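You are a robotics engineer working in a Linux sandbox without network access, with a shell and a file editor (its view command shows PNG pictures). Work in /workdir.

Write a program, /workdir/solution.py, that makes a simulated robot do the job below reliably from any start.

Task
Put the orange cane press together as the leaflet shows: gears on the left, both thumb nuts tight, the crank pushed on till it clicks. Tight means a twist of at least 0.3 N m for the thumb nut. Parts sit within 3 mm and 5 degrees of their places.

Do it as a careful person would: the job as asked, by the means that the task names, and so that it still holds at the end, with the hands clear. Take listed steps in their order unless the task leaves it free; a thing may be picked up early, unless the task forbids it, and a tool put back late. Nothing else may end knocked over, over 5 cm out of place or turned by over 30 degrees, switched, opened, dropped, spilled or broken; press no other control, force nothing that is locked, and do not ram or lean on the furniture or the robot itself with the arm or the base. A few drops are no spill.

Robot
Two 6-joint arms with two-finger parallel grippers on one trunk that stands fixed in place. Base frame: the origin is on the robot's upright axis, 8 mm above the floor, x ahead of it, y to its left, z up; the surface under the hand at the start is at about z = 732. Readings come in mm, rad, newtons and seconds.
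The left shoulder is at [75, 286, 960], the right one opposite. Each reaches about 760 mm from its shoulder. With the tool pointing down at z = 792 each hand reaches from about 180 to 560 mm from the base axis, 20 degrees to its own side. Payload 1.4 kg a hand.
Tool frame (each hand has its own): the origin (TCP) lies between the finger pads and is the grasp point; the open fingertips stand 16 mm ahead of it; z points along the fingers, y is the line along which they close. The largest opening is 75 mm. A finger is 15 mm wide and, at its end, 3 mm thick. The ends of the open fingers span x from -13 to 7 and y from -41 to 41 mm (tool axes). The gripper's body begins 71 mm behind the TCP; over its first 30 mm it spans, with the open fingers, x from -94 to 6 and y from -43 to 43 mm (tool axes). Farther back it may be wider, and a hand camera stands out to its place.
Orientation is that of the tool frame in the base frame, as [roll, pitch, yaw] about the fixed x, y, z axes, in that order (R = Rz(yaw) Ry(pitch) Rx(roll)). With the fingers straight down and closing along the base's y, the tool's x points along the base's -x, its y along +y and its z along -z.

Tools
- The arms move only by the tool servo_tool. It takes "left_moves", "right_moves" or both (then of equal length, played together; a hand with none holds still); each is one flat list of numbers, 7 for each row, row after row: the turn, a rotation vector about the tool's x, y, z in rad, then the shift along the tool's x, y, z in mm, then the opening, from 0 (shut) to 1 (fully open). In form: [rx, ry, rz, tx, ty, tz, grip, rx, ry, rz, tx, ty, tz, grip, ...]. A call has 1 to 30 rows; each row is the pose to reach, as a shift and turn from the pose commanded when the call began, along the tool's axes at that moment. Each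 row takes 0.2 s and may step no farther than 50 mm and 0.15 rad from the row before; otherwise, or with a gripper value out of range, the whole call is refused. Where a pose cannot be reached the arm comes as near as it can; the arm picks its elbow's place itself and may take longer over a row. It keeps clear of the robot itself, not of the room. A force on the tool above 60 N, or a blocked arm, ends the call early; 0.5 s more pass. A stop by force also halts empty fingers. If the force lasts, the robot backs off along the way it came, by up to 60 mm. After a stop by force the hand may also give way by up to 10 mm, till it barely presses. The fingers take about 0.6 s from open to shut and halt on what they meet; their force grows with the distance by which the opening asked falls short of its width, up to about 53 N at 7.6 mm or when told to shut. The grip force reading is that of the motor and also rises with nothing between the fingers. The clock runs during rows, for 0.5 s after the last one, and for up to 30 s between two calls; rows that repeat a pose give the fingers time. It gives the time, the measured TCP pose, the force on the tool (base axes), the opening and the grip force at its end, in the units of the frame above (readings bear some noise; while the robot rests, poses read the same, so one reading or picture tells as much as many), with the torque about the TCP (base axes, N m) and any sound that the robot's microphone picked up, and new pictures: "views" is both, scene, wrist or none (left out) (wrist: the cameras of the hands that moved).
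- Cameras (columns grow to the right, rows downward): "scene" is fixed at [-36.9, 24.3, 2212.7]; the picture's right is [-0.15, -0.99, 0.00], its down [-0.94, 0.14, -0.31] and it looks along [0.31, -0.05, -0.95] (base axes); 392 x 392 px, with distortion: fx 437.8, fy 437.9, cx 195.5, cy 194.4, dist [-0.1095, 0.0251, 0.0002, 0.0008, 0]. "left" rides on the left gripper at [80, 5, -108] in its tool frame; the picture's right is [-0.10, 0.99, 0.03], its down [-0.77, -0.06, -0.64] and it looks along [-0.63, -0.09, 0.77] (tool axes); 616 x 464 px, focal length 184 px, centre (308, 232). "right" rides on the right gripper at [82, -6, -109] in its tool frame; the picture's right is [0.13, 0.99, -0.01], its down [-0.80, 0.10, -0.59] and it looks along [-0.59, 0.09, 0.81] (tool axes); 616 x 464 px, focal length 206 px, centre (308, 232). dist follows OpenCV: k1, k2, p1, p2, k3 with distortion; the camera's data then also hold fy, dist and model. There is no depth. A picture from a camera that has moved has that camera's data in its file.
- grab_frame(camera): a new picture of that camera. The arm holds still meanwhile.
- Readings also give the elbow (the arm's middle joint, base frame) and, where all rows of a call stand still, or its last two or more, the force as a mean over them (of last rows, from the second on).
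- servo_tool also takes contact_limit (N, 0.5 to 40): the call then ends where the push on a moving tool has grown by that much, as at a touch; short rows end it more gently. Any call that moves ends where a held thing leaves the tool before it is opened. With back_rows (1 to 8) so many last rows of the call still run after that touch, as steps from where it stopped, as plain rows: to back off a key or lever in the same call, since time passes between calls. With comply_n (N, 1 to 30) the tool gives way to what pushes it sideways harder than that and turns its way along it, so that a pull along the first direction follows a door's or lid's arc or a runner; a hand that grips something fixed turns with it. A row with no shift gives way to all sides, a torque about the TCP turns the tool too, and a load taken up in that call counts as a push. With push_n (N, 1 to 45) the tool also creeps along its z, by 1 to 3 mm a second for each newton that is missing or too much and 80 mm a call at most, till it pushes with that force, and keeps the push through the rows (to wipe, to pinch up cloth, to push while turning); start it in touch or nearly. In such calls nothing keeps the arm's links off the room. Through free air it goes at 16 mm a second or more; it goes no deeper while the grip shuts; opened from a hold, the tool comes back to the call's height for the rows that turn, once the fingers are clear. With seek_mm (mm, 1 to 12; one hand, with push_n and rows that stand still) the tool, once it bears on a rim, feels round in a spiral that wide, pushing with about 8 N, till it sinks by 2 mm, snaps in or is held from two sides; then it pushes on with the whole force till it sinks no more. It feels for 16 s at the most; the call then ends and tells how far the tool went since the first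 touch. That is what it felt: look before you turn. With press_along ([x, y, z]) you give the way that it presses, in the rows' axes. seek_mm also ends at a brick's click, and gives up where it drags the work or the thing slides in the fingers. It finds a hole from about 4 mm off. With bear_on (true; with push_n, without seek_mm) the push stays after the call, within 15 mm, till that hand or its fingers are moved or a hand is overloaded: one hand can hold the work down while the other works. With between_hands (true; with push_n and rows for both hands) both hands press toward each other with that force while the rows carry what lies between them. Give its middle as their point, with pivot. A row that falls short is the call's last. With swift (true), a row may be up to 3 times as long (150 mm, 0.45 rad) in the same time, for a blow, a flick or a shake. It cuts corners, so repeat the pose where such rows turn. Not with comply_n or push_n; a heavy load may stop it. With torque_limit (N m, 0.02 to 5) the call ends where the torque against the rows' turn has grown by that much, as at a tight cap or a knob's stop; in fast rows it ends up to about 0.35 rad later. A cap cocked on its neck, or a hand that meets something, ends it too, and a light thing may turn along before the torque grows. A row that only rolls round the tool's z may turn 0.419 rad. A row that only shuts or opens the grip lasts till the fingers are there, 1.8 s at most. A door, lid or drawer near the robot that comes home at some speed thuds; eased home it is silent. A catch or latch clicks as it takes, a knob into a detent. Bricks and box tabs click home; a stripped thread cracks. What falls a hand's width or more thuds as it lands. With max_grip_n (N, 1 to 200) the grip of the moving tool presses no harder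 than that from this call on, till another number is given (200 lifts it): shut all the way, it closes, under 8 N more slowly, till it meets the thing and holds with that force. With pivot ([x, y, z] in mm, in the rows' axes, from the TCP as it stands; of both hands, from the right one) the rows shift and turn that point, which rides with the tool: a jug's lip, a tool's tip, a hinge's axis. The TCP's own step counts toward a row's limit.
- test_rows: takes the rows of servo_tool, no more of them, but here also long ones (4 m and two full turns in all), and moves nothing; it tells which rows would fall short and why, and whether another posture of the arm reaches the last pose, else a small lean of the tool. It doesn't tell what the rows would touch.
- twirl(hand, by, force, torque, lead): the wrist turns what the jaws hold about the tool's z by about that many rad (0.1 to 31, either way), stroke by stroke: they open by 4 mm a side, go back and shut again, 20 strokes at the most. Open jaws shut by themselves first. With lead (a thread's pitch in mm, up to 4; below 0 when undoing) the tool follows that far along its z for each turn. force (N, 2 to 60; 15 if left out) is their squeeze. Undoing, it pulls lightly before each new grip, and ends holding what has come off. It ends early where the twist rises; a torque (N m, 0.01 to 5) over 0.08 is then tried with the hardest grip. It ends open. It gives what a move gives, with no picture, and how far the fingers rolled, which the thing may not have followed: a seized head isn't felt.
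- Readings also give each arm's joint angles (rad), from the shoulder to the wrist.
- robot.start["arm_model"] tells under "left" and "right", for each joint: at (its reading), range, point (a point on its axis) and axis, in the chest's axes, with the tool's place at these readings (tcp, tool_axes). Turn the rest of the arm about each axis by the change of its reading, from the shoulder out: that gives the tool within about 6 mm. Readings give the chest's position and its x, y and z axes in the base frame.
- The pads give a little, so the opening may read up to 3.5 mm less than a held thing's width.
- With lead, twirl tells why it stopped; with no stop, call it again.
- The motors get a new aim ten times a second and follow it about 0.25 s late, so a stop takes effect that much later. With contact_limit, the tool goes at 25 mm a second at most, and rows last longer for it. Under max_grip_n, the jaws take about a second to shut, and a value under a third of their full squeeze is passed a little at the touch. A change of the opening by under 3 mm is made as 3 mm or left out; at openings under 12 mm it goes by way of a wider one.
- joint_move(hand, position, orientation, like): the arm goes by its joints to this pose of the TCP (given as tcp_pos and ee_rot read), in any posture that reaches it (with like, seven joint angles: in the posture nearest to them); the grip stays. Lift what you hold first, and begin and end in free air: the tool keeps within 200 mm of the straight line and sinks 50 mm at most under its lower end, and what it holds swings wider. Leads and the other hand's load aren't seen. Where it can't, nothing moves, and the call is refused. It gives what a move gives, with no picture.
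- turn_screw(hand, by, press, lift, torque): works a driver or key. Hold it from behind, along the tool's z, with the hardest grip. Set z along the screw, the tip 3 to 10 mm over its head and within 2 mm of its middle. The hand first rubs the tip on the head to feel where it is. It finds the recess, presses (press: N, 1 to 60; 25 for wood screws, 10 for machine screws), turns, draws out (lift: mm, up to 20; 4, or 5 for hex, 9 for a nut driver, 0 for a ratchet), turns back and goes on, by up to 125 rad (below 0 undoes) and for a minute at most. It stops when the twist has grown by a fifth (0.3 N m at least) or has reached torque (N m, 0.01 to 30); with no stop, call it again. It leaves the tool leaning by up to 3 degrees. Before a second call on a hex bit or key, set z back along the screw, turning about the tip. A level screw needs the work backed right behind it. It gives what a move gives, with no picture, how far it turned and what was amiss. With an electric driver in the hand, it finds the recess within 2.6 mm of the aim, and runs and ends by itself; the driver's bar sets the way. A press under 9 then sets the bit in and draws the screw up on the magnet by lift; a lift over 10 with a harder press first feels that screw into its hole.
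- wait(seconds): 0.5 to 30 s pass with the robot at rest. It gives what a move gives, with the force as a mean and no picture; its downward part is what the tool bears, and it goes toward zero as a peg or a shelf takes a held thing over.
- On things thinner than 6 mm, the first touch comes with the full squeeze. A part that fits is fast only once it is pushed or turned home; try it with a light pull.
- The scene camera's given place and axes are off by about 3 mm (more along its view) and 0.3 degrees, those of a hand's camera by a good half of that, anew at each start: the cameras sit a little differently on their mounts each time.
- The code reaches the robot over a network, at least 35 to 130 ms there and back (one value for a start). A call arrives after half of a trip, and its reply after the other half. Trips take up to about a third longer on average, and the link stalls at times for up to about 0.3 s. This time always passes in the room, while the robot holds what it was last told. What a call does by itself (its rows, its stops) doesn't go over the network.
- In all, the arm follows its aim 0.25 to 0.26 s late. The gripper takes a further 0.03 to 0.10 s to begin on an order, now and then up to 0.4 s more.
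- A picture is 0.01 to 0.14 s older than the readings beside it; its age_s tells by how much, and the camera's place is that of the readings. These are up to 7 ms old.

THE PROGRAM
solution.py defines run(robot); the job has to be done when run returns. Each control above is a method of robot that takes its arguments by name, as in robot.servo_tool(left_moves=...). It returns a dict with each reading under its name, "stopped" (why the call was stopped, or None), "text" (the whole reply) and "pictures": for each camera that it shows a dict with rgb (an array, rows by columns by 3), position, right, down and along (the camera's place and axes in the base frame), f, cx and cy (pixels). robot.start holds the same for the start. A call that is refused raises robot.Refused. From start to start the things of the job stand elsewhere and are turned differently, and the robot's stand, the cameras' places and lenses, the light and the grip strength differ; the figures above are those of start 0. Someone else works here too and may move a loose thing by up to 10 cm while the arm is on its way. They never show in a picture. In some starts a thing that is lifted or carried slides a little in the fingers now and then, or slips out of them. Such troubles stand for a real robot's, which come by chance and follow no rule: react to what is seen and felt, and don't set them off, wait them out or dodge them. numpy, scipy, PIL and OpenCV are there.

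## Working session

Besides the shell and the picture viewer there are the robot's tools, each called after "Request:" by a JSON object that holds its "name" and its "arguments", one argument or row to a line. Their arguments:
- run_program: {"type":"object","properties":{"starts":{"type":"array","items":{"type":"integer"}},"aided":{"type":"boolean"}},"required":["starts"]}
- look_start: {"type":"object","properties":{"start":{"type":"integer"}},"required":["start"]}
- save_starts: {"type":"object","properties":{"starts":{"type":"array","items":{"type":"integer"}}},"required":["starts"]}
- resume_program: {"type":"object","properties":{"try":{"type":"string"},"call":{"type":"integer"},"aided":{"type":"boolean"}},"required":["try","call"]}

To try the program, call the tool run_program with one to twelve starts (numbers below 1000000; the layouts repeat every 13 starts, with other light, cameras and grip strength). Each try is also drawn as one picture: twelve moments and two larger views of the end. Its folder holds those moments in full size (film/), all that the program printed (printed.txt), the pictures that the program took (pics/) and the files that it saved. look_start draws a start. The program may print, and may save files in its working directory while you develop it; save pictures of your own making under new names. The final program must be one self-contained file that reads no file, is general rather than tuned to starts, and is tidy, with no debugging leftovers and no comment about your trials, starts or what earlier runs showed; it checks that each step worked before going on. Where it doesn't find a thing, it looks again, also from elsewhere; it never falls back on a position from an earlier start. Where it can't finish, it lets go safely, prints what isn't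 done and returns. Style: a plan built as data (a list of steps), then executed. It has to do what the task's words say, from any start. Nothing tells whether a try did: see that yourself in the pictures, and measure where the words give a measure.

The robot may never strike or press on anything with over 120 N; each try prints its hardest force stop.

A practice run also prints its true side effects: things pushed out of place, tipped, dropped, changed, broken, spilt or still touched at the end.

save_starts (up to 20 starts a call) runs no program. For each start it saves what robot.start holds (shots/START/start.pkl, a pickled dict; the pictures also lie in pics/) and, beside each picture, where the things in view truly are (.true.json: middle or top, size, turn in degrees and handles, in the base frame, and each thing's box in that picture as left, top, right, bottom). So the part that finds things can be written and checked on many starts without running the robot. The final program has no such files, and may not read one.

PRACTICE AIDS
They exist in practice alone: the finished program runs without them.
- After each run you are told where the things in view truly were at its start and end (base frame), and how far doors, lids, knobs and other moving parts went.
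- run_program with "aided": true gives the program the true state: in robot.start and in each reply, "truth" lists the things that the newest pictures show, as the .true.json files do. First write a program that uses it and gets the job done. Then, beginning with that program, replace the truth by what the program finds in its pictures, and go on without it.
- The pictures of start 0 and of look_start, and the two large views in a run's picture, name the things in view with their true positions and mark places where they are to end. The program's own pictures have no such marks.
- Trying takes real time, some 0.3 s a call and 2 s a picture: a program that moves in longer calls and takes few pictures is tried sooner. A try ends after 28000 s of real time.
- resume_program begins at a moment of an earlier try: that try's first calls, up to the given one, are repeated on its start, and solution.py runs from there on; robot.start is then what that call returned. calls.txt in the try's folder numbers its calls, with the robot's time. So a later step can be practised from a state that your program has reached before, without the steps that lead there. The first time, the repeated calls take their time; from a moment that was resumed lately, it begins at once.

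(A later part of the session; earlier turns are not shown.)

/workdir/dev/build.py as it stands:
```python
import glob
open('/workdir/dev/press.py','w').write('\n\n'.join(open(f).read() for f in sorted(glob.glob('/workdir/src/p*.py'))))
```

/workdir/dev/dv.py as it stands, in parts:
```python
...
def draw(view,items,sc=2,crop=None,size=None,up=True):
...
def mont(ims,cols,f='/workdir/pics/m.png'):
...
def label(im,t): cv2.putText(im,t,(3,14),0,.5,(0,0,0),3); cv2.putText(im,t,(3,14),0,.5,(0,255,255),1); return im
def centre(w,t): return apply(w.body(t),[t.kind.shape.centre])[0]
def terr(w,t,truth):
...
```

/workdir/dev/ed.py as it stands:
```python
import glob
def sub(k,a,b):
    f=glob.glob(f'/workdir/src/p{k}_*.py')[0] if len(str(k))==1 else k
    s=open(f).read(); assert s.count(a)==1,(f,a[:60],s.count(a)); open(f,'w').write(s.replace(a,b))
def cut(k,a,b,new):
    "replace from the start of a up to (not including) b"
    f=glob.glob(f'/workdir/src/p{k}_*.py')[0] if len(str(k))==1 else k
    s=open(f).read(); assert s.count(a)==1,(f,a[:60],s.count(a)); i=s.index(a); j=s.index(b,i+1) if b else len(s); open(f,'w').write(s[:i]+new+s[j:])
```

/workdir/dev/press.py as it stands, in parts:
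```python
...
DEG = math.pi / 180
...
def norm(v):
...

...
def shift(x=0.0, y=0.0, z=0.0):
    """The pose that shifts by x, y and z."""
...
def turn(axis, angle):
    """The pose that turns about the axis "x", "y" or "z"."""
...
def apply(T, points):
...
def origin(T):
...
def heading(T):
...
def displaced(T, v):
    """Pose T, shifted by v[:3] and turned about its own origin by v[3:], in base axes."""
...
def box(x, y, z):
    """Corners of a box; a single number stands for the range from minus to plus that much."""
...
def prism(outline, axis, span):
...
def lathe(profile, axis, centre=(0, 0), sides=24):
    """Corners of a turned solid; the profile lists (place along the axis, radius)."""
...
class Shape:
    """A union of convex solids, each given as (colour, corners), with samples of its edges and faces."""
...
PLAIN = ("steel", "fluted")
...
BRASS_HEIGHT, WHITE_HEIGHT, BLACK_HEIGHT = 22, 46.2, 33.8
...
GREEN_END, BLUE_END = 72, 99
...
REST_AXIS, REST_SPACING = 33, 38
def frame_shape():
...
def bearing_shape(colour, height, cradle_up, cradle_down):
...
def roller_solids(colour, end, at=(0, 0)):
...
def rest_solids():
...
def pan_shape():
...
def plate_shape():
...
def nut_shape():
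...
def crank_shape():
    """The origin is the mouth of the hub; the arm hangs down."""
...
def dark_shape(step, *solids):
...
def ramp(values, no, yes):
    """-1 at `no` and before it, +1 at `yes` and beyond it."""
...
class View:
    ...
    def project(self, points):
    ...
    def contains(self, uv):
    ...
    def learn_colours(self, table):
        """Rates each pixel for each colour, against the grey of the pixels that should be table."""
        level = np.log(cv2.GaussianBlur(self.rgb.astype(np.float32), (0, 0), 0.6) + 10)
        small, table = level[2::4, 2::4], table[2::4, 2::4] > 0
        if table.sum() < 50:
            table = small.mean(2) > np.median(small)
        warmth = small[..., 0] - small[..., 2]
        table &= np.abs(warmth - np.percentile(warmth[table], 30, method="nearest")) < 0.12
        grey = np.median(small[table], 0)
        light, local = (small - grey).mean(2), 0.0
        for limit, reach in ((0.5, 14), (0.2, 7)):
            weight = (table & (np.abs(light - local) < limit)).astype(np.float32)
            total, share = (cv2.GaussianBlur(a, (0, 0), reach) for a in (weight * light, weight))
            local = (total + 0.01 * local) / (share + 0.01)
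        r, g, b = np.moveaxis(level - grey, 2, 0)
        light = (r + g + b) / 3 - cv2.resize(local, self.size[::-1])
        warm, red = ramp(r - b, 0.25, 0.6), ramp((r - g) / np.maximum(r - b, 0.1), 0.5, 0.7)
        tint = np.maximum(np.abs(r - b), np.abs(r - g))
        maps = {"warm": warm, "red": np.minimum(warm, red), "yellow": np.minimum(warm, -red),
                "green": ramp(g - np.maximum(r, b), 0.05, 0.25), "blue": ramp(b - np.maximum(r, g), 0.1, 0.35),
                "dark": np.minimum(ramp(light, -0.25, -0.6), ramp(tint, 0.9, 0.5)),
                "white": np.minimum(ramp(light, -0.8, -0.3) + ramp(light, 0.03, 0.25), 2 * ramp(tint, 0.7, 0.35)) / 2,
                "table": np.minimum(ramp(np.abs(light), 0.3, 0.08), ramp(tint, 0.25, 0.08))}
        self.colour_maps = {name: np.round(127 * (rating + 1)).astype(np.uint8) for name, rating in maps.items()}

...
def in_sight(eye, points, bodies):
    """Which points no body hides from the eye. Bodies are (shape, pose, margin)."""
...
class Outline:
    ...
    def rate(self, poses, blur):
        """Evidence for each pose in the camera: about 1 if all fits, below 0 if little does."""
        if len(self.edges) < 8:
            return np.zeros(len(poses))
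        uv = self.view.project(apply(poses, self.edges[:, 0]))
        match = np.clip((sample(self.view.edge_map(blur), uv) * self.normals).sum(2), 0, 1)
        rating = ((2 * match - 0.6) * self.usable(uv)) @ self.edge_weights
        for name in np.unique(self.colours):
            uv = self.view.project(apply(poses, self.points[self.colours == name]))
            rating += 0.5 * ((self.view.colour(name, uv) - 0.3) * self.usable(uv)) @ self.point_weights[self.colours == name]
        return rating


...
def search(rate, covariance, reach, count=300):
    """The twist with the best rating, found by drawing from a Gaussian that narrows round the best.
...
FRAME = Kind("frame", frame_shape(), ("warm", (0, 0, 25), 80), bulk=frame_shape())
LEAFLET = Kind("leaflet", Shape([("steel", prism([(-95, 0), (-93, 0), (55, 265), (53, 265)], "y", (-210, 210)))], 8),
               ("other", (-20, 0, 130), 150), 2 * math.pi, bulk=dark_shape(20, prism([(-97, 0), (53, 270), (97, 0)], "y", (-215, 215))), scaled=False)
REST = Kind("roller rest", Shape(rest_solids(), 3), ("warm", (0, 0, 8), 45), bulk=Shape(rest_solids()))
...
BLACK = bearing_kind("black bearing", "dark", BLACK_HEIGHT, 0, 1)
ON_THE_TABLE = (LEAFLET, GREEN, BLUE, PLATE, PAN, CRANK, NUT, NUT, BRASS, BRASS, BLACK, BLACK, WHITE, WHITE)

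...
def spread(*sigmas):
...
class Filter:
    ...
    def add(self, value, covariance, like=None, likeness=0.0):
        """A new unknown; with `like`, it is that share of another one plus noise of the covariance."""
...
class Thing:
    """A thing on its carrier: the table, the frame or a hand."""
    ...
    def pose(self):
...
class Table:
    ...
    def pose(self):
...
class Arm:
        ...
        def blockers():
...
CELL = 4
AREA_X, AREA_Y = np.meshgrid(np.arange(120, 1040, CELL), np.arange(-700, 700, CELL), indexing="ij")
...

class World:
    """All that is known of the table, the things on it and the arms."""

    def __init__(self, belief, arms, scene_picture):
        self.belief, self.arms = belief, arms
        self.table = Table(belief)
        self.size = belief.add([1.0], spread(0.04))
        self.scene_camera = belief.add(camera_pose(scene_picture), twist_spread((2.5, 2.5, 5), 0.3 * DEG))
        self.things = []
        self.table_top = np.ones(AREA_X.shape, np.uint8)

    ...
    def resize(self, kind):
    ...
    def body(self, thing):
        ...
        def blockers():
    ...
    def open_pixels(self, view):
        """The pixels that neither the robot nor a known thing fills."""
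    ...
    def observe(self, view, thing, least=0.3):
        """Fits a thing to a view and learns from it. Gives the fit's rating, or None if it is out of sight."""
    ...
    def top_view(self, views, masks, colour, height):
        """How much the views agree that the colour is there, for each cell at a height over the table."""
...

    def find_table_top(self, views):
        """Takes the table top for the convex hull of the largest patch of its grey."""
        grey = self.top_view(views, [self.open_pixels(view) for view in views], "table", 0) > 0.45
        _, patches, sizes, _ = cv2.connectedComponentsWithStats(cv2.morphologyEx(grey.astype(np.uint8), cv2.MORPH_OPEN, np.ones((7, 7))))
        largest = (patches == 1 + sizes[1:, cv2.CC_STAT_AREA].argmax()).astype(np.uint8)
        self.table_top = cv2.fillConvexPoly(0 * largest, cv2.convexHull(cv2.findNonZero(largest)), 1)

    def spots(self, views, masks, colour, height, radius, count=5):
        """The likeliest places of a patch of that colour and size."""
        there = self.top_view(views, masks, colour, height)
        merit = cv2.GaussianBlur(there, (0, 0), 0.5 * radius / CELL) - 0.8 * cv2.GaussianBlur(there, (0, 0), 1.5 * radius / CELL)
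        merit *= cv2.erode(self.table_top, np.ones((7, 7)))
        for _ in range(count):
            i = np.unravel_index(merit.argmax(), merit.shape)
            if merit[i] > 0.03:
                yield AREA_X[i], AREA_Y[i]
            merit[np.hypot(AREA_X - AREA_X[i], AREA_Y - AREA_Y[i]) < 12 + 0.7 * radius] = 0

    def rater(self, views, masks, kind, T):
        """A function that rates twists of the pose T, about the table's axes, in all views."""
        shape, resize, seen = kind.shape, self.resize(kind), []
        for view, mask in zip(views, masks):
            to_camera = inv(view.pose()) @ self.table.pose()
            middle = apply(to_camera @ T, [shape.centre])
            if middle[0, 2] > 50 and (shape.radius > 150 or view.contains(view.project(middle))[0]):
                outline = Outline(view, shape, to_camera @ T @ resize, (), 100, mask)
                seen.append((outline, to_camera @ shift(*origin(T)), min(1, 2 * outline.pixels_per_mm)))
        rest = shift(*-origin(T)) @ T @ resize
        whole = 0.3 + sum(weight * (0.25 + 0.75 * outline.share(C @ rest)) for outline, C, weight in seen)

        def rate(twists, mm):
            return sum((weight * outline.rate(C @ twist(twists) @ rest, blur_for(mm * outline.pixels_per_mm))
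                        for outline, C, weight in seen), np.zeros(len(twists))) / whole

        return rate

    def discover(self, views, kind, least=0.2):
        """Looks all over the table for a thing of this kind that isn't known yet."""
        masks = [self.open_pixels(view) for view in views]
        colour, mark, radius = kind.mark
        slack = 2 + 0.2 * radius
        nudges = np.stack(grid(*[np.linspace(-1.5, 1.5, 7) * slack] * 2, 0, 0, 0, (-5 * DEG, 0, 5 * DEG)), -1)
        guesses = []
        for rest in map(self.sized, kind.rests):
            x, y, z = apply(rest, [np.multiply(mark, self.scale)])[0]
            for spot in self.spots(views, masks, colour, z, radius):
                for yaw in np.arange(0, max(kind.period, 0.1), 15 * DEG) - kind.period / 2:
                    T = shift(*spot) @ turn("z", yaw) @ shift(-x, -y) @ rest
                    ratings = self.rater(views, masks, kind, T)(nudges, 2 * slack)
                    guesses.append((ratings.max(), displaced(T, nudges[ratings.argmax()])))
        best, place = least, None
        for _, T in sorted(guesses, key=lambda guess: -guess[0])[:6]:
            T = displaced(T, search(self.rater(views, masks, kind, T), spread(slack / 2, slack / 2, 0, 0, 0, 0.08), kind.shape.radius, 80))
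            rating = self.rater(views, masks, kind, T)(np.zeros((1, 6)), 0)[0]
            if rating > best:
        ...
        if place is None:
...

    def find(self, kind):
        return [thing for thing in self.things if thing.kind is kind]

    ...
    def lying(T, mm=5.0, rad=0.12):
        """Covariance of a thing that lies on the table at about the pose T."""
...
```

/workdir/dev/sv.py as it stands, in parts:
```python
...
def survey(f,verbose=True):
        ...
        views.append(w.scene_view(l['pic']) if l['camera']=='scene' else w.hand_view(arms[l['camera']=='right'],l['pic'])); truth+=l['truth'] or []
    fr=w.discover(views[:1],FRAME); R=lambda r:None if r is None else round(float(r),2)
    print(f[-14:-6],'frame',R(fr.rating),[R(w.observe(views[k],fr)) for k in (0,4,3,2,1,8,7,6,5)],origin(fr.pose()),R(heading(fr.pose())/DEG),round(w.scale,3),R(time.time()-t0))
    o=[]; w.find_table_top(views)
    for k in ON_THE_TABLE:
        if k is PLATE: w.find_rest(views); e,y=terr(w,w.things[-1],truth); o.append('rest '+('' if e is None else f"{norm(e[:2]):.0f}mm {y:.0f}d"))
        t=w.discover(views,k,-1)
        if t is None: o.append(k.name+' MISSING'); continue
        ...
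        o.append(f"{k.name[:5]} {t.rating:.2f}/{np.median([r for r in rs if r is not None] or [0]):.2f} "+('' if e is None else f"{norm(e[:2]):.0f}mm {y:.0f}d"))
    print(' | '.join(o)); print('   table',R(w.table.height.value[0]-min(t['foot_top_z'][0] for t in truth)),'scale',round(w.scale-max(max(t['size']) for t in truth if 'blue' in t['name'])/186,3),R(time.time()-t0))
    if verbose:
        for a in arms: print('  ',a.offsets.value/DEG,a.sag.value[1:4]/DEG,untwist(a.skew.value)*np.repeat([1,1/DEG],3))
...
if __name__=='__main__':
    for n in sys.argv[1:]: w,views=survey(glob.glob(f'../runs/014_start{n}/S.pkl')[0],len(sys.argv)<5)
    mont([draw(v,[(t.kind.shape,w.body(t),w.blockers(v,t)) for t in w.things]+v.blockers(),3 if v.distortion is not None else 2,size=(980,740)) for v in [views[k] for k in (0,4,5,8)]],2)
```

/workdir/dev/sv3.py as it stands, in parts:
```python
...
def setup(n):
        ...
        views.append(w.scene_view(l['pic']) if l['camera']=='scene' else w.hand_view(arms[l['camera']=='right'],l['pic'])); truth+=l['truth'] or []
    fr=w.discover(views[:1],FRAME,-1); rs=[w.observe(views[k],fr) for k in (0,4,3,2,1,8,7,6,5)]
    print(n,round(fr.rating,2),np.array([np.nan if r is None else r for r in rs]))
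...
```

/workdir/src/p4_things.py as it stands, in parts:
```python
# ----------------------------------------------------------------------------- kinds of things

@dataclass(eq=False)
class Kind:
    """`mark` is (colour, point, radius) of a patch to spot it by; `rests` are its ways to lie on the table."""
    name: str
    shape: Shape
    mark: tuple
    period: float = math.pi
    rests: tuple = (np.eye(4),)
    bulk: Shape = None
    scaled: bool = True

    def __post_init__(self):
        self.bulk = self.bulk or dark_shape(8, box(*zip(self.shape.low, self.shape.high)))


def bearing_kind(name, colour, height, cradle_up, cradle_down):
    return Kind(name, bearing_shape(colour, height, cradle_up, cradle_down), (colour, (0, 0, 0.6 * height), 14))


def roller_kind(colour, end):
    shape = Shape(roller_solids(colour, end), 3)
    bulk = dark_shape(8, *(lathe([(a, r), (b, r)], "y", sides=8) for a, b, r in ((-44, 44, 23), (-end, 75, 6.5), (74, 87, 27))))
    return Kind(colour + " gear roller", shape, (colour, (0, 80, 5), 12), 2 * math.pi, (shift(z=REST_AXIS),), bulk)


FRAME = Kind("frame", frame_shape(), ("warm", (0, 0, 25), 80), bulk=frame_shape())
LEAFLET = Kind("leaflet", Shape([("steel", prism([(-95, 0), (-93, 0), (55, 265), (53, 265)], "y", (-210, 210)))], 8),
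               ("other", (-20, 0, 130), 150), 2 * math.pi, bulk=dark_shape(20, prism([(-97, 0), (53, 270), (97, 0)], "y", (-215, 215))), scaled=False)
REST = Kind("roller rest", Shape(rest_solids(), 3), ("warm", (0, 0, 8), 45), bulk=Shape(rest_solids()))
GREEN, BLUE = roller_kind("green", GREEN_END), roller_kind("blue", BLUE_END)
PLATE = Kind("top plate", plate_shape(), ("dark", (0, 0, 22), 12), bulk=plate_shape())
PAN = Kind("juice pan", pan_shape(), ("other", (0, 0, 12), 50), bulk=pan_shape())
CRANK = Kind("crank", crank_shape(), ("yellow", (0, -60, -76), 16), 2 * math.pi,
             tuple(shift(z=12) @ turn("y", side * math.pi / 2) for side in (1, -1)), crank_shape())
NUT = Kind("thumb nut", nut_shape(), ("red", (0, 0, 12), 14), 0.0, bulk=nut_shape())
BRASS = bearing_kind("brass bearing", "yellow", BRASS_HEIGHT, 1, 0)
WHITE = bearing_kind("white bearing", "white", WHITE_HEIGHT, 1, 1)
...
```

```bash
cd /workdir/dev && python3 - <<'E'
from ed import *
sub(3,'(2 * match - 0.6)','(1.6 * match - 0.2)')
sub(4,'("other", (-20, 0, 130), 150), 2 * math.pi,','("other", (-55, 0, 0), 70), math.pi / 2,')
cut(6,'    def find_table_top','    def rater','''    def find_table_top(self, views):
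        """The table top is the largest patch of its grey with the gaps closed; the leaflet hides a corner."""
        grey = self.top_view(views, [self.open_pixels(view) for view in views], "table", 0) > 0.45
        grey = cv2.morphologyEx(grey.astype(np.uint8), cv2.MORPH_OPEN, np.ones((7, 7)))
        _, patches, sizes, _ = cv2.connectedComponentsWithStats(grey)
        largest = (patches == 1 + sizes[1:, cv2.CC_STAT_AREA].argmax()).astype(np.uint8)
        hull = cv2.fillConvexPoly(0 * largest, cv2.convexHull(cv2.findNonZero(largest)), 1)
        self.table_top = (depth_in(depth_in(1 - largest) < 150) > 160) & hull
        self.discover(views, LEAFLET, hull & (depth_in(1 - self.table_top) > 25), 12)

    def spots(self, views, masks, colour, height, radius, region, count):
        """The likeliest places of a patch of that colour and size."""
        there = self.top_view(views, masks, colour, height)
        merit = cv2.GaussianBlur(there, (0, 0), 0.5 * radius / CELL) - 0.8 * cv2.GaussianBlur(there, (0, 0), 1.5 * radius / CELL)
        merit *= region
        for _ in range(count):
            i = np.unravel_index(merit.argmax(), merit.shape)
            if merit[i] > 0.02:
                yield AREA_X[i], AREA_Y[i]
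            merit[np.hypot(AREA_X - AREA_X[i], AREA_Y - AREA_Y[i]) < 12 + 0.5 * radius] = 0

''')
sub(6,'''

class World:''','''

def depth_in(region):
    """How far each cell lies inside the region."""
    return CELL * cv2.distanceTransform(region.astype(np.uint8), cv2.DIST_L2, 5)


class World:''')
sub(6,'def discover(self, views, kind, least=0.2):','def discover(self, views, kind, region, count=5, least=0.12):')
sub(6,'self.spots(views, masks, colour, z, radius)','self.spots(views, masks, colour, z, radius, region, count)')
sub(4,'ON_THE_TABLE = (LEAFLET, ','ON_THE_TABLE = (')
sub(3,'''"table": np.minimum(ramp(np.abs(light), 0.3, 0.08), ramp(tint, 0.25, 0.08))}''','''"table": np.min([ramp(np.abs(light), 0.3, 0.08), ramp(tint, 0.25, 0.08), ramp(rough, 2.0, 0.8)], 0)}''')
sub(3,'''        maps = {"warm"''','''        rough = np.sqrt(cv2.resize(norm(self.tensor), self.size[::-1], interpolation=cv2.INTER_AREA)) / self.faint
        maps = {"warm"''')
sub('sv.py','w.discover(views[:1],FRAME)','w.discover(views[:1],FRAME,w.table_top)')
sub('sv.py','w.discover(views,k,-1)','w.discover(views,k,w.table_top,least=-1)')
sub('sv.py','w.find_table_top(views)','''w.find_table_top(views); t=w.things[-1]; e,y=terr(w,t,truth); o.append(f"{t.kind.name[:5]} {t.rating:.2f} "+('' if e is None else f"{norm(e[:2]):.0f}mm {y:.0f}d"))''')
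sub('sv.py','w.observe(views[k],fr)','w.observe(views[k],fr,0.5)')
E
python3 build.py && (python3 sv.py 130 131 132 133 134 135 > /tmp/a.txt 2>&1 & python3 sv.py 136 137 138 139 140 142 > /tmp/b.txt 2>&1; wait; cat /tmp/a.txt /tmp/b.txt)
```

```text
start130 frame 0.43 [0.76, 0.77, 0.85, 1.06, None, 0.84, 0.77, 0.75, 0.91] [ 452.29 -163.02  728.05] -2.85 0.971 1.64
leafl 0.53 24mm -1d | green 0.42/0.53 14mm -8d | blue  0.40/0.42 15mm -5d | rest 16mm -1d | top p 0.58/0.65 11mm -1d | juice 0.27/0.31 16mm -1d | crank 0.52/0.54 6mm -39d | thumb 0.84/0.93 8mm -37d | thumb 0.80/0.86 10mm -0d | brass 0.35/0.40 7mm -1d | brass 0.31/0.33 8mm -2d | black 0.70/0.73 10mm -1d | black 0.68/0.72 10mm -1d | white 0.34/0.33 8mm -1d | white 0.19/0.07 8mm -1d
   table -5.65 scale 0.002 21.26
start131 frame 0.35 [0.7, 0.79, 0.86, 0.77, None, 0.87, 0.83, 0.93, 0.93] [ 475.38 -137.77  741.84] 3.55 0.968 1.62
leafl 0.51 19mm -0d | green 0.52/0.61 4mm 14d | blue  0.43/0.56 5mm 32d | rest 4mm -0d | top p 0.80/0.88 4mm -0d | juice 0.26/0.31 3mm -1d | crank 0.65/0.70 1mm 0d | thumb 0.66/0.81 3mm 28d | thumb 0.63/0.78 2mm -11d | brass 0.58/0.63 3mm -1d | brass 0.45/0.50 4mm 0d | black 0.73/0.77 2mm -1d | black 0.72/0.84 3mm -1d | white 0.39/0.32 3mm -0d | white 0.39/0.37 3mm 0d
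   table -3.97 scale 0.002 20.55
start132 frame 0.34 [0.55, 0.77, 0.78, 1.0, 1.06, 0.93, 0.93, 1.01, 0.97] [ 492.96 -153.49  728.07] -6.02 1.038 1.45
leafl 0.55  | green 0.56/0.72 5mm -24d | blue  0.41/0.37 6mm -27d | rest 6mm 0d | top p 0.67/0.75 2mm -0d | juice 0.41/0.34 4mm 0d | crank 0.66/0.65 2mm 31d | thumb 0.85/0.85 3mm -40d | thumb 0.65/0.74 2mm -34d | brass 0.57/0.63 1mm 0d | brass 0.42/0.46 5mm -0d | black 0.73/0.86 3mm 0d | black 0.70/0.79 2mm -0d | white 0.25/0.27 1mm -0d | white 0.19/0.03 3mm 0d
   table -6.52 scale 0.006 22.57
start133 frame 0.47 [0.73, 0.78, 0.87, 0.92, 1.21, 0.84, 0.86, 0.97, 0.96] [ 471.79 -104.51  742.3 ] 1.38 0.974 1.53
leafl 0.48 30mm -1d | green 0.51/0.45 11mm 27d | blue  0.43/0.29 161mm 9d | rest 10mm -2d | top p 0.79/0.90 16mm -1d | juice 0.37/0.34 10mm -1d | crank 0.44/0.43 13mm -9d | thumb 0.76/0.87 9mm 8d | thumb 0.70/0.72 9mm -11d | brass 0.41/0.55 16mm -1d | brass 0.35/0.38 22mm -2d | black 0.67/0.70 23mm -1d | black 0.67/0.62 18mm -1d | white 0.13/0.10 347mm -4d | white 0.12/0.10 384mm -1d
   table 3.87 scale -0.011 20.22
start134 frame 0.4 [0.82, 0.91, 0.88, None, 1.13, 0.93, 0.83, 1.0, 1.36] [350.55  59.79 739.4 ] -1.47 0.937 1.47
leafl 0.57 24mm -0d | green 0.49/0.50 5mm 19d | blue  0.41/0.27 164mm 34d | rest 4mm -1d | top p 0.68/0.71 2mm 0d | juice 0.09/0.20 588mm 18d | crank 0.71/1.05 74mm 18d | thumb 0.64/0.67 3mm 44d | thumb 0.49/0.78 3mm -4d | brass 0.38/0.43 1mm -1d | brass 0.23/0.35 3mm 0d | black 0.67/0.71 2mm -0d | black 0.54/0.54 424mm 43d | white 0.37/0.43 3mm 0d | white 0.25/0.15 1mm 0d
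   table 2.73 scale -0.005 18.38
start135 frame 0.58 [0.93, 0.89, 0.92, 1.04, 1.03, 1.0, 0.99, 1.11, 1.16] [477.66 -37.24 739.58] 1.29 1.039 1.52
leafl 0.59 22mm -0d | green 0.58/0.55 2mm -1d | blue  0.54/0.33 182mm -0d | rest 3mm -0d | top p 0.78/0.96 5mm -0d | juice 0.01/0.07 434mm 2d | crank -0.08/0.03 536mm 11d | thumb 0.78/0.91 3mm -3d | thumb 0.76/0.84 3mm 8d | brass 0.30/0.25 5mm -0d | brass 0.15/0.12 460mm 9d | black 0.70/0.74 5mm 0d | black 0.61/0.64 4mm 0d | white 0.10/0.05 187mm 5d | white 0.18/0.25 6mm 0d
   table -1.73 scale -0.005 22.14
start136 frame 0.46 [0.69, 0.94, 0.86, 0.89, 0.93, 0.85, 0.9, 0.82, 0.81] [508.9  -34.64 741.99] 42.74 1.03 1.62
leafl 0.59  | green 0.50/0.53 3mm -0d | blue  0.43/0.42 2mm 1d | rest 6mm 1d | top p 0.64/0.72 6mm -0d | juice -0.01/0.01 414mm -27d | crank 0.40/0.44 3mm 11d | thumb 0.72/0.68 7mm 2d | thumb 0.68/0.63 6mm -42d | brass 0.52/0.57 3mm -0d | brass 0.22/0.39 5mm 0d | black 0.67/0.70 3mm 0d | black 0.65/0.63 6mm 1d | white 0.40/0.36 6mm 0d | white 0.30/0.30 5mm -1d
   table -5.1 scale 0.003 23.36
start137 frame 0.29 [0.66, 0.81, 0.89, None, None, 0.93, 0.88, None, 0.99] [ 398.44 -161.92  727.37] -3.81 0.942 1.38
leafl 0.35 19mm 0d | green 0.50/0.39 3mm 2d | blue  0.53/0.40 3mm 1d | rest 3mm -0d | top p 0.52/0.82 5mm 1d | juice 0.42/0.49 5mm 0d | crank 0.53/0.47 5mm -34d | thumb 0.91/0.92 5mm 41d | thumb 0.90/1.00 5mm 25d | brass 0.55/0.64 4mm 0d | brass 0.51/0.44 6mm -0d | black 0.72/0.84 4mm -0d | black 0.53/0.59 5mm -0d | white 0.40/0.36 4mm -0d | white 0.20/0.07 6mm 0d
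   table 0.85 scale -0.005 18.89
start138 frame 0.44 [0.68, 0.83, 0.89, 0.87, 1.01, 0.91, 1.0, 1.08, 1.18] [418.89  -5.42 729.91] 0.26 0.986 1.49
leafl 0.55 18mm 1d | green 0.56/0.57 3mm 4d | blue  0.46/0.45 6mm 3d | rest 5mm 1d | top p 0.70/0.85 10mm 1d | juice 0.02/0.03 199mm 33d | crank 0.51/0.63 2mm -33d | thumb 0.87/0.82 6mm 12d | thumb 0.85/0.96 3mm -20d | brass 0.31/0.37 13mm 1d | brass 0.30/0.28 10mm 1d | black 0.69/0.70 5mm 1d | black 0.22/0.26 792mm -13d | white 0.22/0.19 282mm -9d | white 0.17/0.05 309mm -9d
   table -4.34 scale 0.005 18.54
start139 frame 0.18 [0.23, None, -0.06, None, None, None, None, None, 0.25] [ 269.18 -721.37  738.  ] 9.55 1.0 1.08
frame 0.18  | green -0.21/0.46 8mm -3d | blue  0.13/0.40 13mm -3d | rest 13mm -3d | top p 0.30/0.82 24mm 1d | juice 0.06/0.08 263mm 6d | crank 0.26/0.06 194mm -40d | thumb 0.28/0.30 198mm -1d | thumb 0.22/0.26 252mm 4d | brass 0.24/0.41 14mm 1d | brass 0.09/0.34 14mm 0d | black 0.33/0.32 13mm 1d | black 0.34/0.26 11mm 1d | white 0.04/-0.00 105mm -4d | white 0.03/-0.04 105mm -25d
   table -23.94 scale 0.003 23.99
start140 frame 0.46 [0.82, 1.02, 0.99, 0.98, 1.2, 0.91, 0.9, 1.05, 0.92] [ 504.2  -141.87  747.15] 6.29 0.948 1.52
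leafl 0.58 17mm -1d | green 0.44/0.34 5mm 10d | blue  0.34/0.33 1mm -1d | rest 7mm -0d | top p 0.60/0.54 3mm -0d | juice 0.03/0.06 323mm -42d | crank 0.13/-0.10 612mm 8d | thumb 0.66/0.87 5mm -9d | thumb 0.62/0.74 5mm 32d | brass 0.54/0.65 4mm 0d | brass -0.03/0.02 464mm -37d | black 0.70/0.81 5mm -0d | black 0.56/0.64 6mm -0d | white 0.44/0.42 6mm 0d | white 0.36/0.29 7mm -0d
   table -1.39 scale -0.006 20.09
start142 frame 0.18 [0.29, -0.21, None, None, None, None, None, None, None] [ 129.03 -560.43  738.  ] 4.85 1.0 1.03
leafl 0.18 21mm -1d | green -0.03/0.54 13mm 1d | blue  0.13/0.41 16mm 8d | rest 16mm 1d | top p 0.21/0.14 352mm -37d | juice 0.04/0.16 258mm 9d | crank 0.66/0.39 209mm 3d | thumb 0.29/-0.15 17mm 33d | thumb 0.23/0.80 12mm 25d | brass 0.27/0.22 115mm -3d | brass 0.27/0.29 106mm -19d | black 0.41/0.65 24mm 0d | black 0.11/0.07 449mm 23d | white 0.13/0.18 320mm -31d | white 0.09/0.03 350mm -41d
   table -15.92 scale 0.029 22.16
```

```bash
cd /workdir/dev && sed -i 's/w.discover(views\[:1\],FRAME,-1); rs=\[w.observe(views\[k\],fr)/w.discover(views[:1],FRAME,(AREA_X>250)\&(AREA_X<700)\&(abs(AREA_Y)<350)); rs=[w.observe(views[k],fr,0.5)/' sv3.py && cat > sv2.py <<'E'
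from sv3 import *
ims=[]
for n in sys.argv[1:]:
    w,views,truth=setup(n)
    tv=w.top_view(views,[w.open_pixels(v) for v in views],'table',0); w.find_table_top(views)
    im=np.ascontiguousarray(np.dstack([tv*255,tv*255,np.maximum(tv*255,w.table_top*130)]).astype(np.uint8))
    for t in truth: cv2.circle(im,(int((t['centre'][1]+700)/4),int((t['centre'][0]-120)/4)),1,(0,255,0),-1)
    ims.append(label(cv2.resize(im[::-1,::-1],None,fx=1.5,fy=1.5),n))
mont(ims,3)
E
python3 sv2.py 133 134 135 136 138 139 140 142 137
```

```text
133 0.47 [0.73 0.78 0.87 0.92 1.21 0.84 0.86 0.97 0.96]
134 0.4 [0.82 0.91 0.88  nan 1.13 0.93 0.83 1.   1.36]
135 0.58 [0.93 0.89 0.92 1.04 1.03 1.   0.99 1.11 1.16]
136 0.46 [0.69 0.94 0.86 0.89 0.93 0.85 0.9  0.82 0.81]
138 0.44 [0.68 0.83 0.89 0.87 1.01 0.91 1.   1.08 1.18]
139 0.31 [0.75 0.77 0.78 0.8  0.94 0.81 0.88 1.02 0.92]
140 0.46 [0.82 1.02 0.99 0.98 1.2  0.91 0.9  1.05 0.92]
142 0.39 [0.77 0.79 0.85 1.04 1.14 0.91 0.95 0.98 1.01]
137 0.29 [0.66 0.81 0.89  nan  nan 0.93 0.88  nan 0.99]
```

View /workdir/pics/m.png

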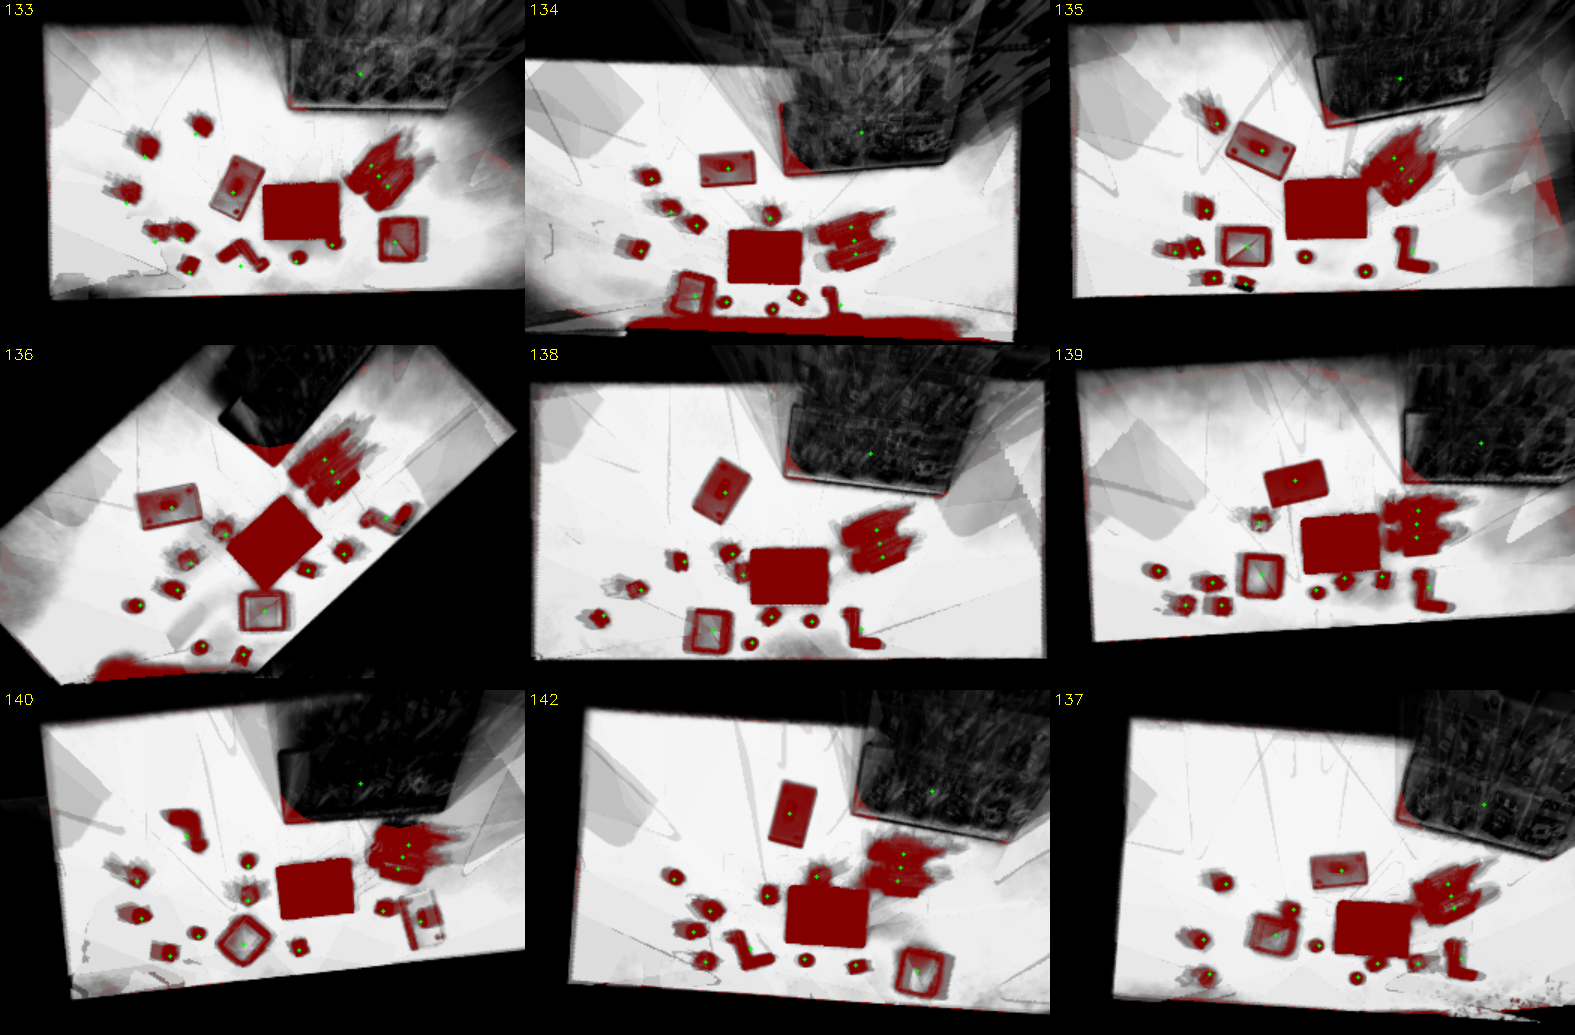

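```bash
cd /workdir/dev && python3 - <<'E'
from ed import *
cut(6,'    def spots(self','    def rater','''    def likely_places(self, views, masks, kind, region, rests):
        """(merit, pose) pairs at which the plan of a thing matches the top views, best first."""
        found = []
        for rest in map(self.sized, rests):
            shape, T = kind.shape, rest @ self.resize(kind)
            points, _, colours = shape.faces
            layers = [("other", shape.skin)] + [(name, points[colours == name]) for name in np.setdiff1d(colours, PLAIN)]
            layers = [(name, apply(T, points)[apply(T, points)[:, 2] < 60]) for name, points in layers]
            tops = [self.top_view(views, masks, name, points[:, 2].mean()) for name, points in layers]
            for yaw in np.arange(0, max(kind.period, 0.1), 15 * DEG) - kind.period / 2:
                merit = region * np.mean([cv2.filter2D(top, -1, stencil(apply(turn("z", yaw), points)))
                                          for top, (_, points) in zip(tops, layers)], 0)
                for _ in range(3):
                    i = np.unravel_index(merit.argmax(), merit.shape)
                    found.append((merit[i], shift(AREA_X[i], AREA_Y[i]) @ turn("z", yaw) @ rest))
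                    merit[np.hypot(AREA_X - AREA_X[i], AREA_Y - AREA_Y[i]) < 30] = 0
        found.sort(key=lambda pair: -pair[0])
        return [pair for pair in found[:24] if pair[0] > max(0.6 * found[0][0], 0.05)]

''')
sub(6,'''

class World:''','''

def stencil(points):
    """A filter that answers where the plan of these points is filled and its surroundings are not."""
    half = int(np.abs(points[:, :2]).max() / CELL) + 7
    cells = np.round(points[:, 1::-1] / CELL).astype(np.int32) + half
    filled = np.zeros((2 * half + 1,) * 2)
    filled[cells[:, 1], cells[:, 0]] = 1
    around = np.abs(depth_in(1 - cv2.fillConvexPoly(0 * filled, cv2.convexHull(cells), 1)) - 14) < 7
    return filled / filled.sum() - 0.8 * around / around.sum()


class World:''')
cut(6,'    def discover(self','    def find(self','''    def discover(self, views, kind, region, least=0.2):
        """Looks all over a region for a thing of this kind that isn't known yet."""
        masks = [self.open_pixels(view) for view in views]
        slack = 3 + 0.04 * kind.shape.radius
        best, place = least, None
        for merit, T in self.likely_places(views, masks, kind, region, kind.rests):
            T = displaced(T, search(self.rater(views, masks, kind, T), spread(slack, slack, 0, 0, 0, 0.1), kind.shape.radius, 60))
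            rating = merit / 2 + self.rater(views, masks, kind, T)(np.zeros((1, 6)), 0)[0]
            if rating > best:
                best, place = rating, T
        if place is None:
            return None
        thing = Thing(kind, self.table, self.belief.add(place, self.lying(place)))
        thing.rating = best
        self.things.append(thing)
        return thing

''')
sub(6,'hull & (depth_in(1 - self.table_top) > 25), 12)','(depth_in(1 - hull) < 80) & (depth_in(1 - self.table_top) > 40))')
s=open('../src/p4_things.py').read()
open('../src/p4_things.py','w').write('''# ----------------------------------------------------------------------------- kinds of things

@dataclass(eq=False)
class Kind:
    """`bulk` is the shape to keep clear of, `period` the range of turns that look different, `rests` the ways to lie."""
    name: str
    shape: Shape
    bulk: Shape = None
    period: float = math.pi
    rests: tuple = (np.eye(4),)
    scaled: bool = True

    def __post_init__(self):
        self.bulk = self.bulk or self.shape


def bearing_kind(name, colour, height, cradle_up, cradle_down):
    return Kind(name, bearing_shape(colour, height, cradle_up, cradle_down), dark_shape(6, box(20, 12.5, (0, height))))


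def roller_kind(colour, end):
    bulk = dark_shape(8, *(lathe([(a, r), (b, r)], "y", sides=8) for a, b, r in ((-44, 44, 23), (-end, 75, 6.5), (74, 87, 27))))
    return Kind(colour + " gear roller", Shape(roller_solids(colour, end), 3), bulk, 2 * math.pi, (shift(z=REST_AXIS),))


FRAME = Kind("frame", frame_shape())
LEAFLET = Kind("leaflet", Shape([("steel", prism([(-95, 0), (53, 265), (96, 0)], "y", (-210, 210)))], 8), scaled=False)
REST = Kind("roller rest", Shape(rest_solids(), 3))
GREEN, BLUE = roller_kind("green", GREEN_END), roller_kind("blue", BLUE_END)
PLATE = Kind("top plate", plate_shape())
PAN = Kind("juice pan", pan_shape())
CRANK = Kind("crank", crank_shape(), None, 2 * math.pi, tuple(shift(z=12) @ turn("y", side * math.pi / 2) for side in (1, -1)))
NUT = Kind("thumb nut", nut_shape(), None, 0.0)
BRASS = bearing_kind("brass bearing", "yellow", BRASS_HEIGHT, 1, 0)
WHITE = bearing_kind("white bearing", "white", WHITE_HEIGHT, 1, 1)
BLACK = bearing_kind("black bearing", "dark", BLACK_HEIGHT, 0, 1)
ON_THE_TABLE = (NUT, NUT, PLATE, GREEN, BLUE, PAN, BLACK, BLACK, CRANK, BRASS, BRASS, WHITE, WHITE)
''')
sub('sv.py','w.discover(views[:1],FRAME,w.table_top)','w.discover(views[:1],FRAME,w.table_top)')
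sub('sv.py','if k is PLATE: w.find_rest','if k is PAN: w.find_rest')
sub('sv.py',''' {y:.0f}d"))
    print(' | ''',''' "))
    print(' | ''')
sub('sv.py',"    print(' | '.join(o)); print('   table'","    print(' '.join(o),'   table'")
sub('sv.py',"print(f[-14:-6],'frame',R(fr.rating),[R(w.observe(views[k],fr,0.5)) for k in (0,4,3,2,1,8,7,6,5)],origin(fr.pose()),R(heading(fr.pose())/DEG),round(w.scale,3),R(time.time()-t0))","print(f[-9:-6],'frame',R(fr.rating),R(min(w.observe(views[k],fr,0.5) or 9 for k in (0,4,3,2,1,8,7,6,5))),end=' ')")
E
python3 build.py && (python3 sv.py 130 131 132 133 134 135 > /tmp/a.txt 2>&1 & python3 sv.py 136 137 138 139 140 142 > /tmp/b.txt 2>&1; wait; cat /tmp/a.txt /tmp/b.txt)
```

```text
130 frame 0.74 0.75 leafl 0.66 15mm -1d thumb 1.23/0.96 8mm  thumb 1.19/0.89 10mm  top p 0.94/0.65 11mm  green 0.71/0.53 13mm  blue  0.70/0.42 14mm  rest 15mm -1d juice 0.52/0.31 16mm  black 1.07/0.72 10mm  black 1.04/0.69 9mm  crank 0.93/0.54 6mm  brass 0.77/0.40 7mm  brass 0.70/0.33 8mm  white 0.57/0.33 8mm  white 0.37/0.07 8mm     table -5.63 scale 0.002 15.0
131 frame 0.64 0.7 leafl 0.60 7mm -0d thumb 0.98/0.81 4mm  thumb 1.01/0.72 3mm  top p 1.07/0.87 4mm  green 0.73/0.62 5mm  blue  0.72/0.56 6mm  rest 5mm -0d juice 0.60/0.31 5mm  black 1.12/0.77 2mm  black 1.12/0.84 3mm  crank 1.03/0.70 2mm  brass 0.98/0.63 3mm  brass 0.83/0.49 5mm  white 0.63/0.37 3mm  white 0.62/0.32 3mm     table -4.06 scale 0.003 16.14
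132 frame 0.63 0.55 leafl 0.71  thumb 1.25/0.83 5mm  thumb 1.00/0.77 4mm  top p 1.02/0.76 3mm  green 0.83/0.75 3mm  blue  0.71/0.37 6mm  rest 6mm 1d juice 0.70/0.34 4mm  black 1.13/0.86 3mm  black 1.06/0.79 2mm  crank 1.06/0.65 2mm  brass 0.98/0.63 2mm  brass 0.79/0.46 5mm  white 0.47/0.20 1mm  white 0.34/0.03 3mm     table -7.04 scale 0.006 15.4
133 frame 0.79 0.73 leafl 0.30 988mm 0d thumb 1.13/0.87 9mm  thumb 1.05/0.73 9mm  top p 1.14/0.90 16mm  green 0.84/0.46 11mm  blue  0.70/0.46 13mm  rest 15mm -2d juice 0.67/0.35 11mm  black 1.05/0.62 19mm  black 1.01/0.69 24mm  crank 0.76/0.43 13mm  brass 0.79/0.55 17mm  brass 0.73/0.38 24mm  white 0.33/0.22 525mm  white 0.27/0.06 24mm     table 4.04 scale -0.011 15.42
134 frame 0.73 0.82 leafl 0.70 4mm -0d thumb 1.03/0.67 3mm  thumb 0.81/0.78 3mm  top p 1.05/0.72 3mm  green 0.83/0.50 4mm  blue  0.73/0.27 9mm  rest 3mm -1d juice 0.56/0.35 0mm  black 1.06/0.71 2mm  black 0.98/0.67 1mm  crank 1.04/0.72 3mm  brass 0.78/0.43 1mm  brass 0.58/0.36 3mm  white 0.60/0.45 3mm  white 0.48/0.15 1mm     table 1.74 scale -0.006 13.8
135 frame 0.88 0.89 leafl 0.71 3mm -0d thumb 1.19/0.91 4mm  thumb 1.17/0.86 4mm  top p 1.13/0.96 6mm  green 0.88/0.55 3mm  blue  0.80/0.42 4mm  rest 5mm 0d juice 0.68/0.52 5mm  black 1.05/0.73 5mm  black 1.02/0.64 4mm  crank 1.02/0.60 2mm  brass 0.71/0.48 5mm  brass 0.63/0.25 5mm  white 0.23/-0.07 5mm  white 0.22/0.04 15mm     table -3.22 scale -0.007 14.78
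136 frame 0.77 0.69 leafl 0.74  thumb 1.13/0.69 8mm  thumb 1.05/0.65 8mm  top p 1.03/0.72 8mm  green 0.77/0.53 5mm  blue  0.74/0.43 5mm  rest 8mm 0d juice 0.60/0.42 4mm  black 1.05/0.63 6mm  black 1.03/0.70 3mm  crank 0.74/0.44 3mm  brass 0.94/0.58 4mm  brass 0.54/0.40 6mm  white 0.60/0.36 6mm  white 0.50/0.30 5mm     table -6.45 scale -0.0 16.14
137 frame 0.55 0.66 leafl 0.56 3mm 0d thumb 1.34/0.94 7mm  thumb 1.31/0.99 7mm  top p 0.89/0.82 7mm  green 0.78/0.40 5mm  blue  0.82/0.39 5mm  rest 4mm -0d juice 0.69/0.50 5mm  black 1.11/0.84 4mm  black 0.92/0.59 5mm  crank 0.87/0.47 7mm  brass 0.96/0.65 5mm  brass 0.88/0.44 6mm  white 0.60/0.36 6mm  white 0.40/0.07 6mm     table 2.27 scale -0.006 14.24
138 frame 0.78 0.68 leafl 0.67 12mm 1d thumb 1.23/0.90 4mm  thumb 1.23/0.82 7mm  top p 1.06/0.84 11mm  green 0.88/0.57 6mm  blue  0.77/0.41 9mm  rest 7mm 1d juice 0.61/0.45 9mm  black 1.11/0.76 9mm  black 1.09/0.70 6mm  crank 0.86/0.63 3mm  brass 0.67/0.28 11mm  brass 0.65/0.37 13mm  white 0.48/0.29 8mm  white 0.33/0.01 10mm     table -2.31 scale 0.001 13.38
139 frame 0.36 -0.1 leafl 0.30 678mm 5d thumb 0.39/0.37 181mm  thumb 0.41/0.59 11mm  top p 0.17/0.23 349mm  green 0.01/-0.39 202mm  blue  -0.06/0.23 173mm  rest 161mm -2d juice 0.23/0.15 386mm  black 0.22/0.54 7mm  black 0.38/0.21 364mm  crank 0.23/0.09 190mm  brass 0.09/0.16 20mm  brass 0.10/-0.13 24mm  white 0.07/-0.09 6mm  white 0.02/-0.30 286mm     table 0.39 scale 0.032 15.53
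140 frame 0.74 0.82 leafl 0.65 6mm -0d thumb 1.06/0.78 4mm  thumb 1.05/0.86 5mm  top p 0.86/0.53 2mm  green 0.71/0.33 5mm  blue  0.66/0.33 1mm  rest 6mm -0d juice 0.69/0.52 3mm  black 1.04/0.81 5mm  black 0.91/0.63 6mm  crank 0.79/0.46 6mm  brass 0.96/0.64 5mm  brass 0.70/0.28 4mm  white 0.67/0.43 6mm  white 0.54/0.28 7mm     table -1.1 scale -0.006 14.44
142 frame 0.54 0.76 leafl 0.32 557mm 6d thumb 1.23/0.99 6mm  thumb 0.90/0.61 6mm  top p 1.06/0.75 9mm  green 0.82/0.51 10mm  blue  0.81/0.48 10mm  rest 9mm -2d juice 0.71/0.41 10mm  black 1.00/0.69 5mm  black 0.96/0.67 5mm  crank 1.05/0.63 5mm  brass 0.90/0.58 7mm  brass 0.83/0.32 8mm  white 0.42/0.25 8mm  white 0.35/0.08 4mm     table 1.82 scale -0.005 14.2
```

```bash
cd /workdir/dev && cat > sv2.py <<'E'
from sv import *
ims=[]
for n in sys.argv[1:]:
    w,views=survey(f'../runs/014_start{n}/S.pkl',False)
    for t in w.find(WHITE):
        vs=sorted([v for v in views if v.contains(v.project(apply(inv(v.pose()),[centre(w,t)])))[0] and in_sight(origin(v.pose()),centre(w,t)[None],v.blockers())[0]],key=lambda v:norm(origin(v.pose())-centre(w,t)))
        for v in (vs*2)[:2]:
            a=draw(v,[(t.kind.shape,w.body(t))],6,crop=4,size=(190,190))
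            c=cv2.circle; cv2.circle=lambda *a:0; b=draw(v,[(t.kind.shape,w.body(t))],6,crop=4,size=(190,190)); cv2.circle=c
            ims+=[label(a,n+' %.2f'%(w.observe(v,t,9) or -9)),b]
mont(ims,8)
E
python3 sv2.py 130 135 138 >/dev/null
```

```text
(no output)
```

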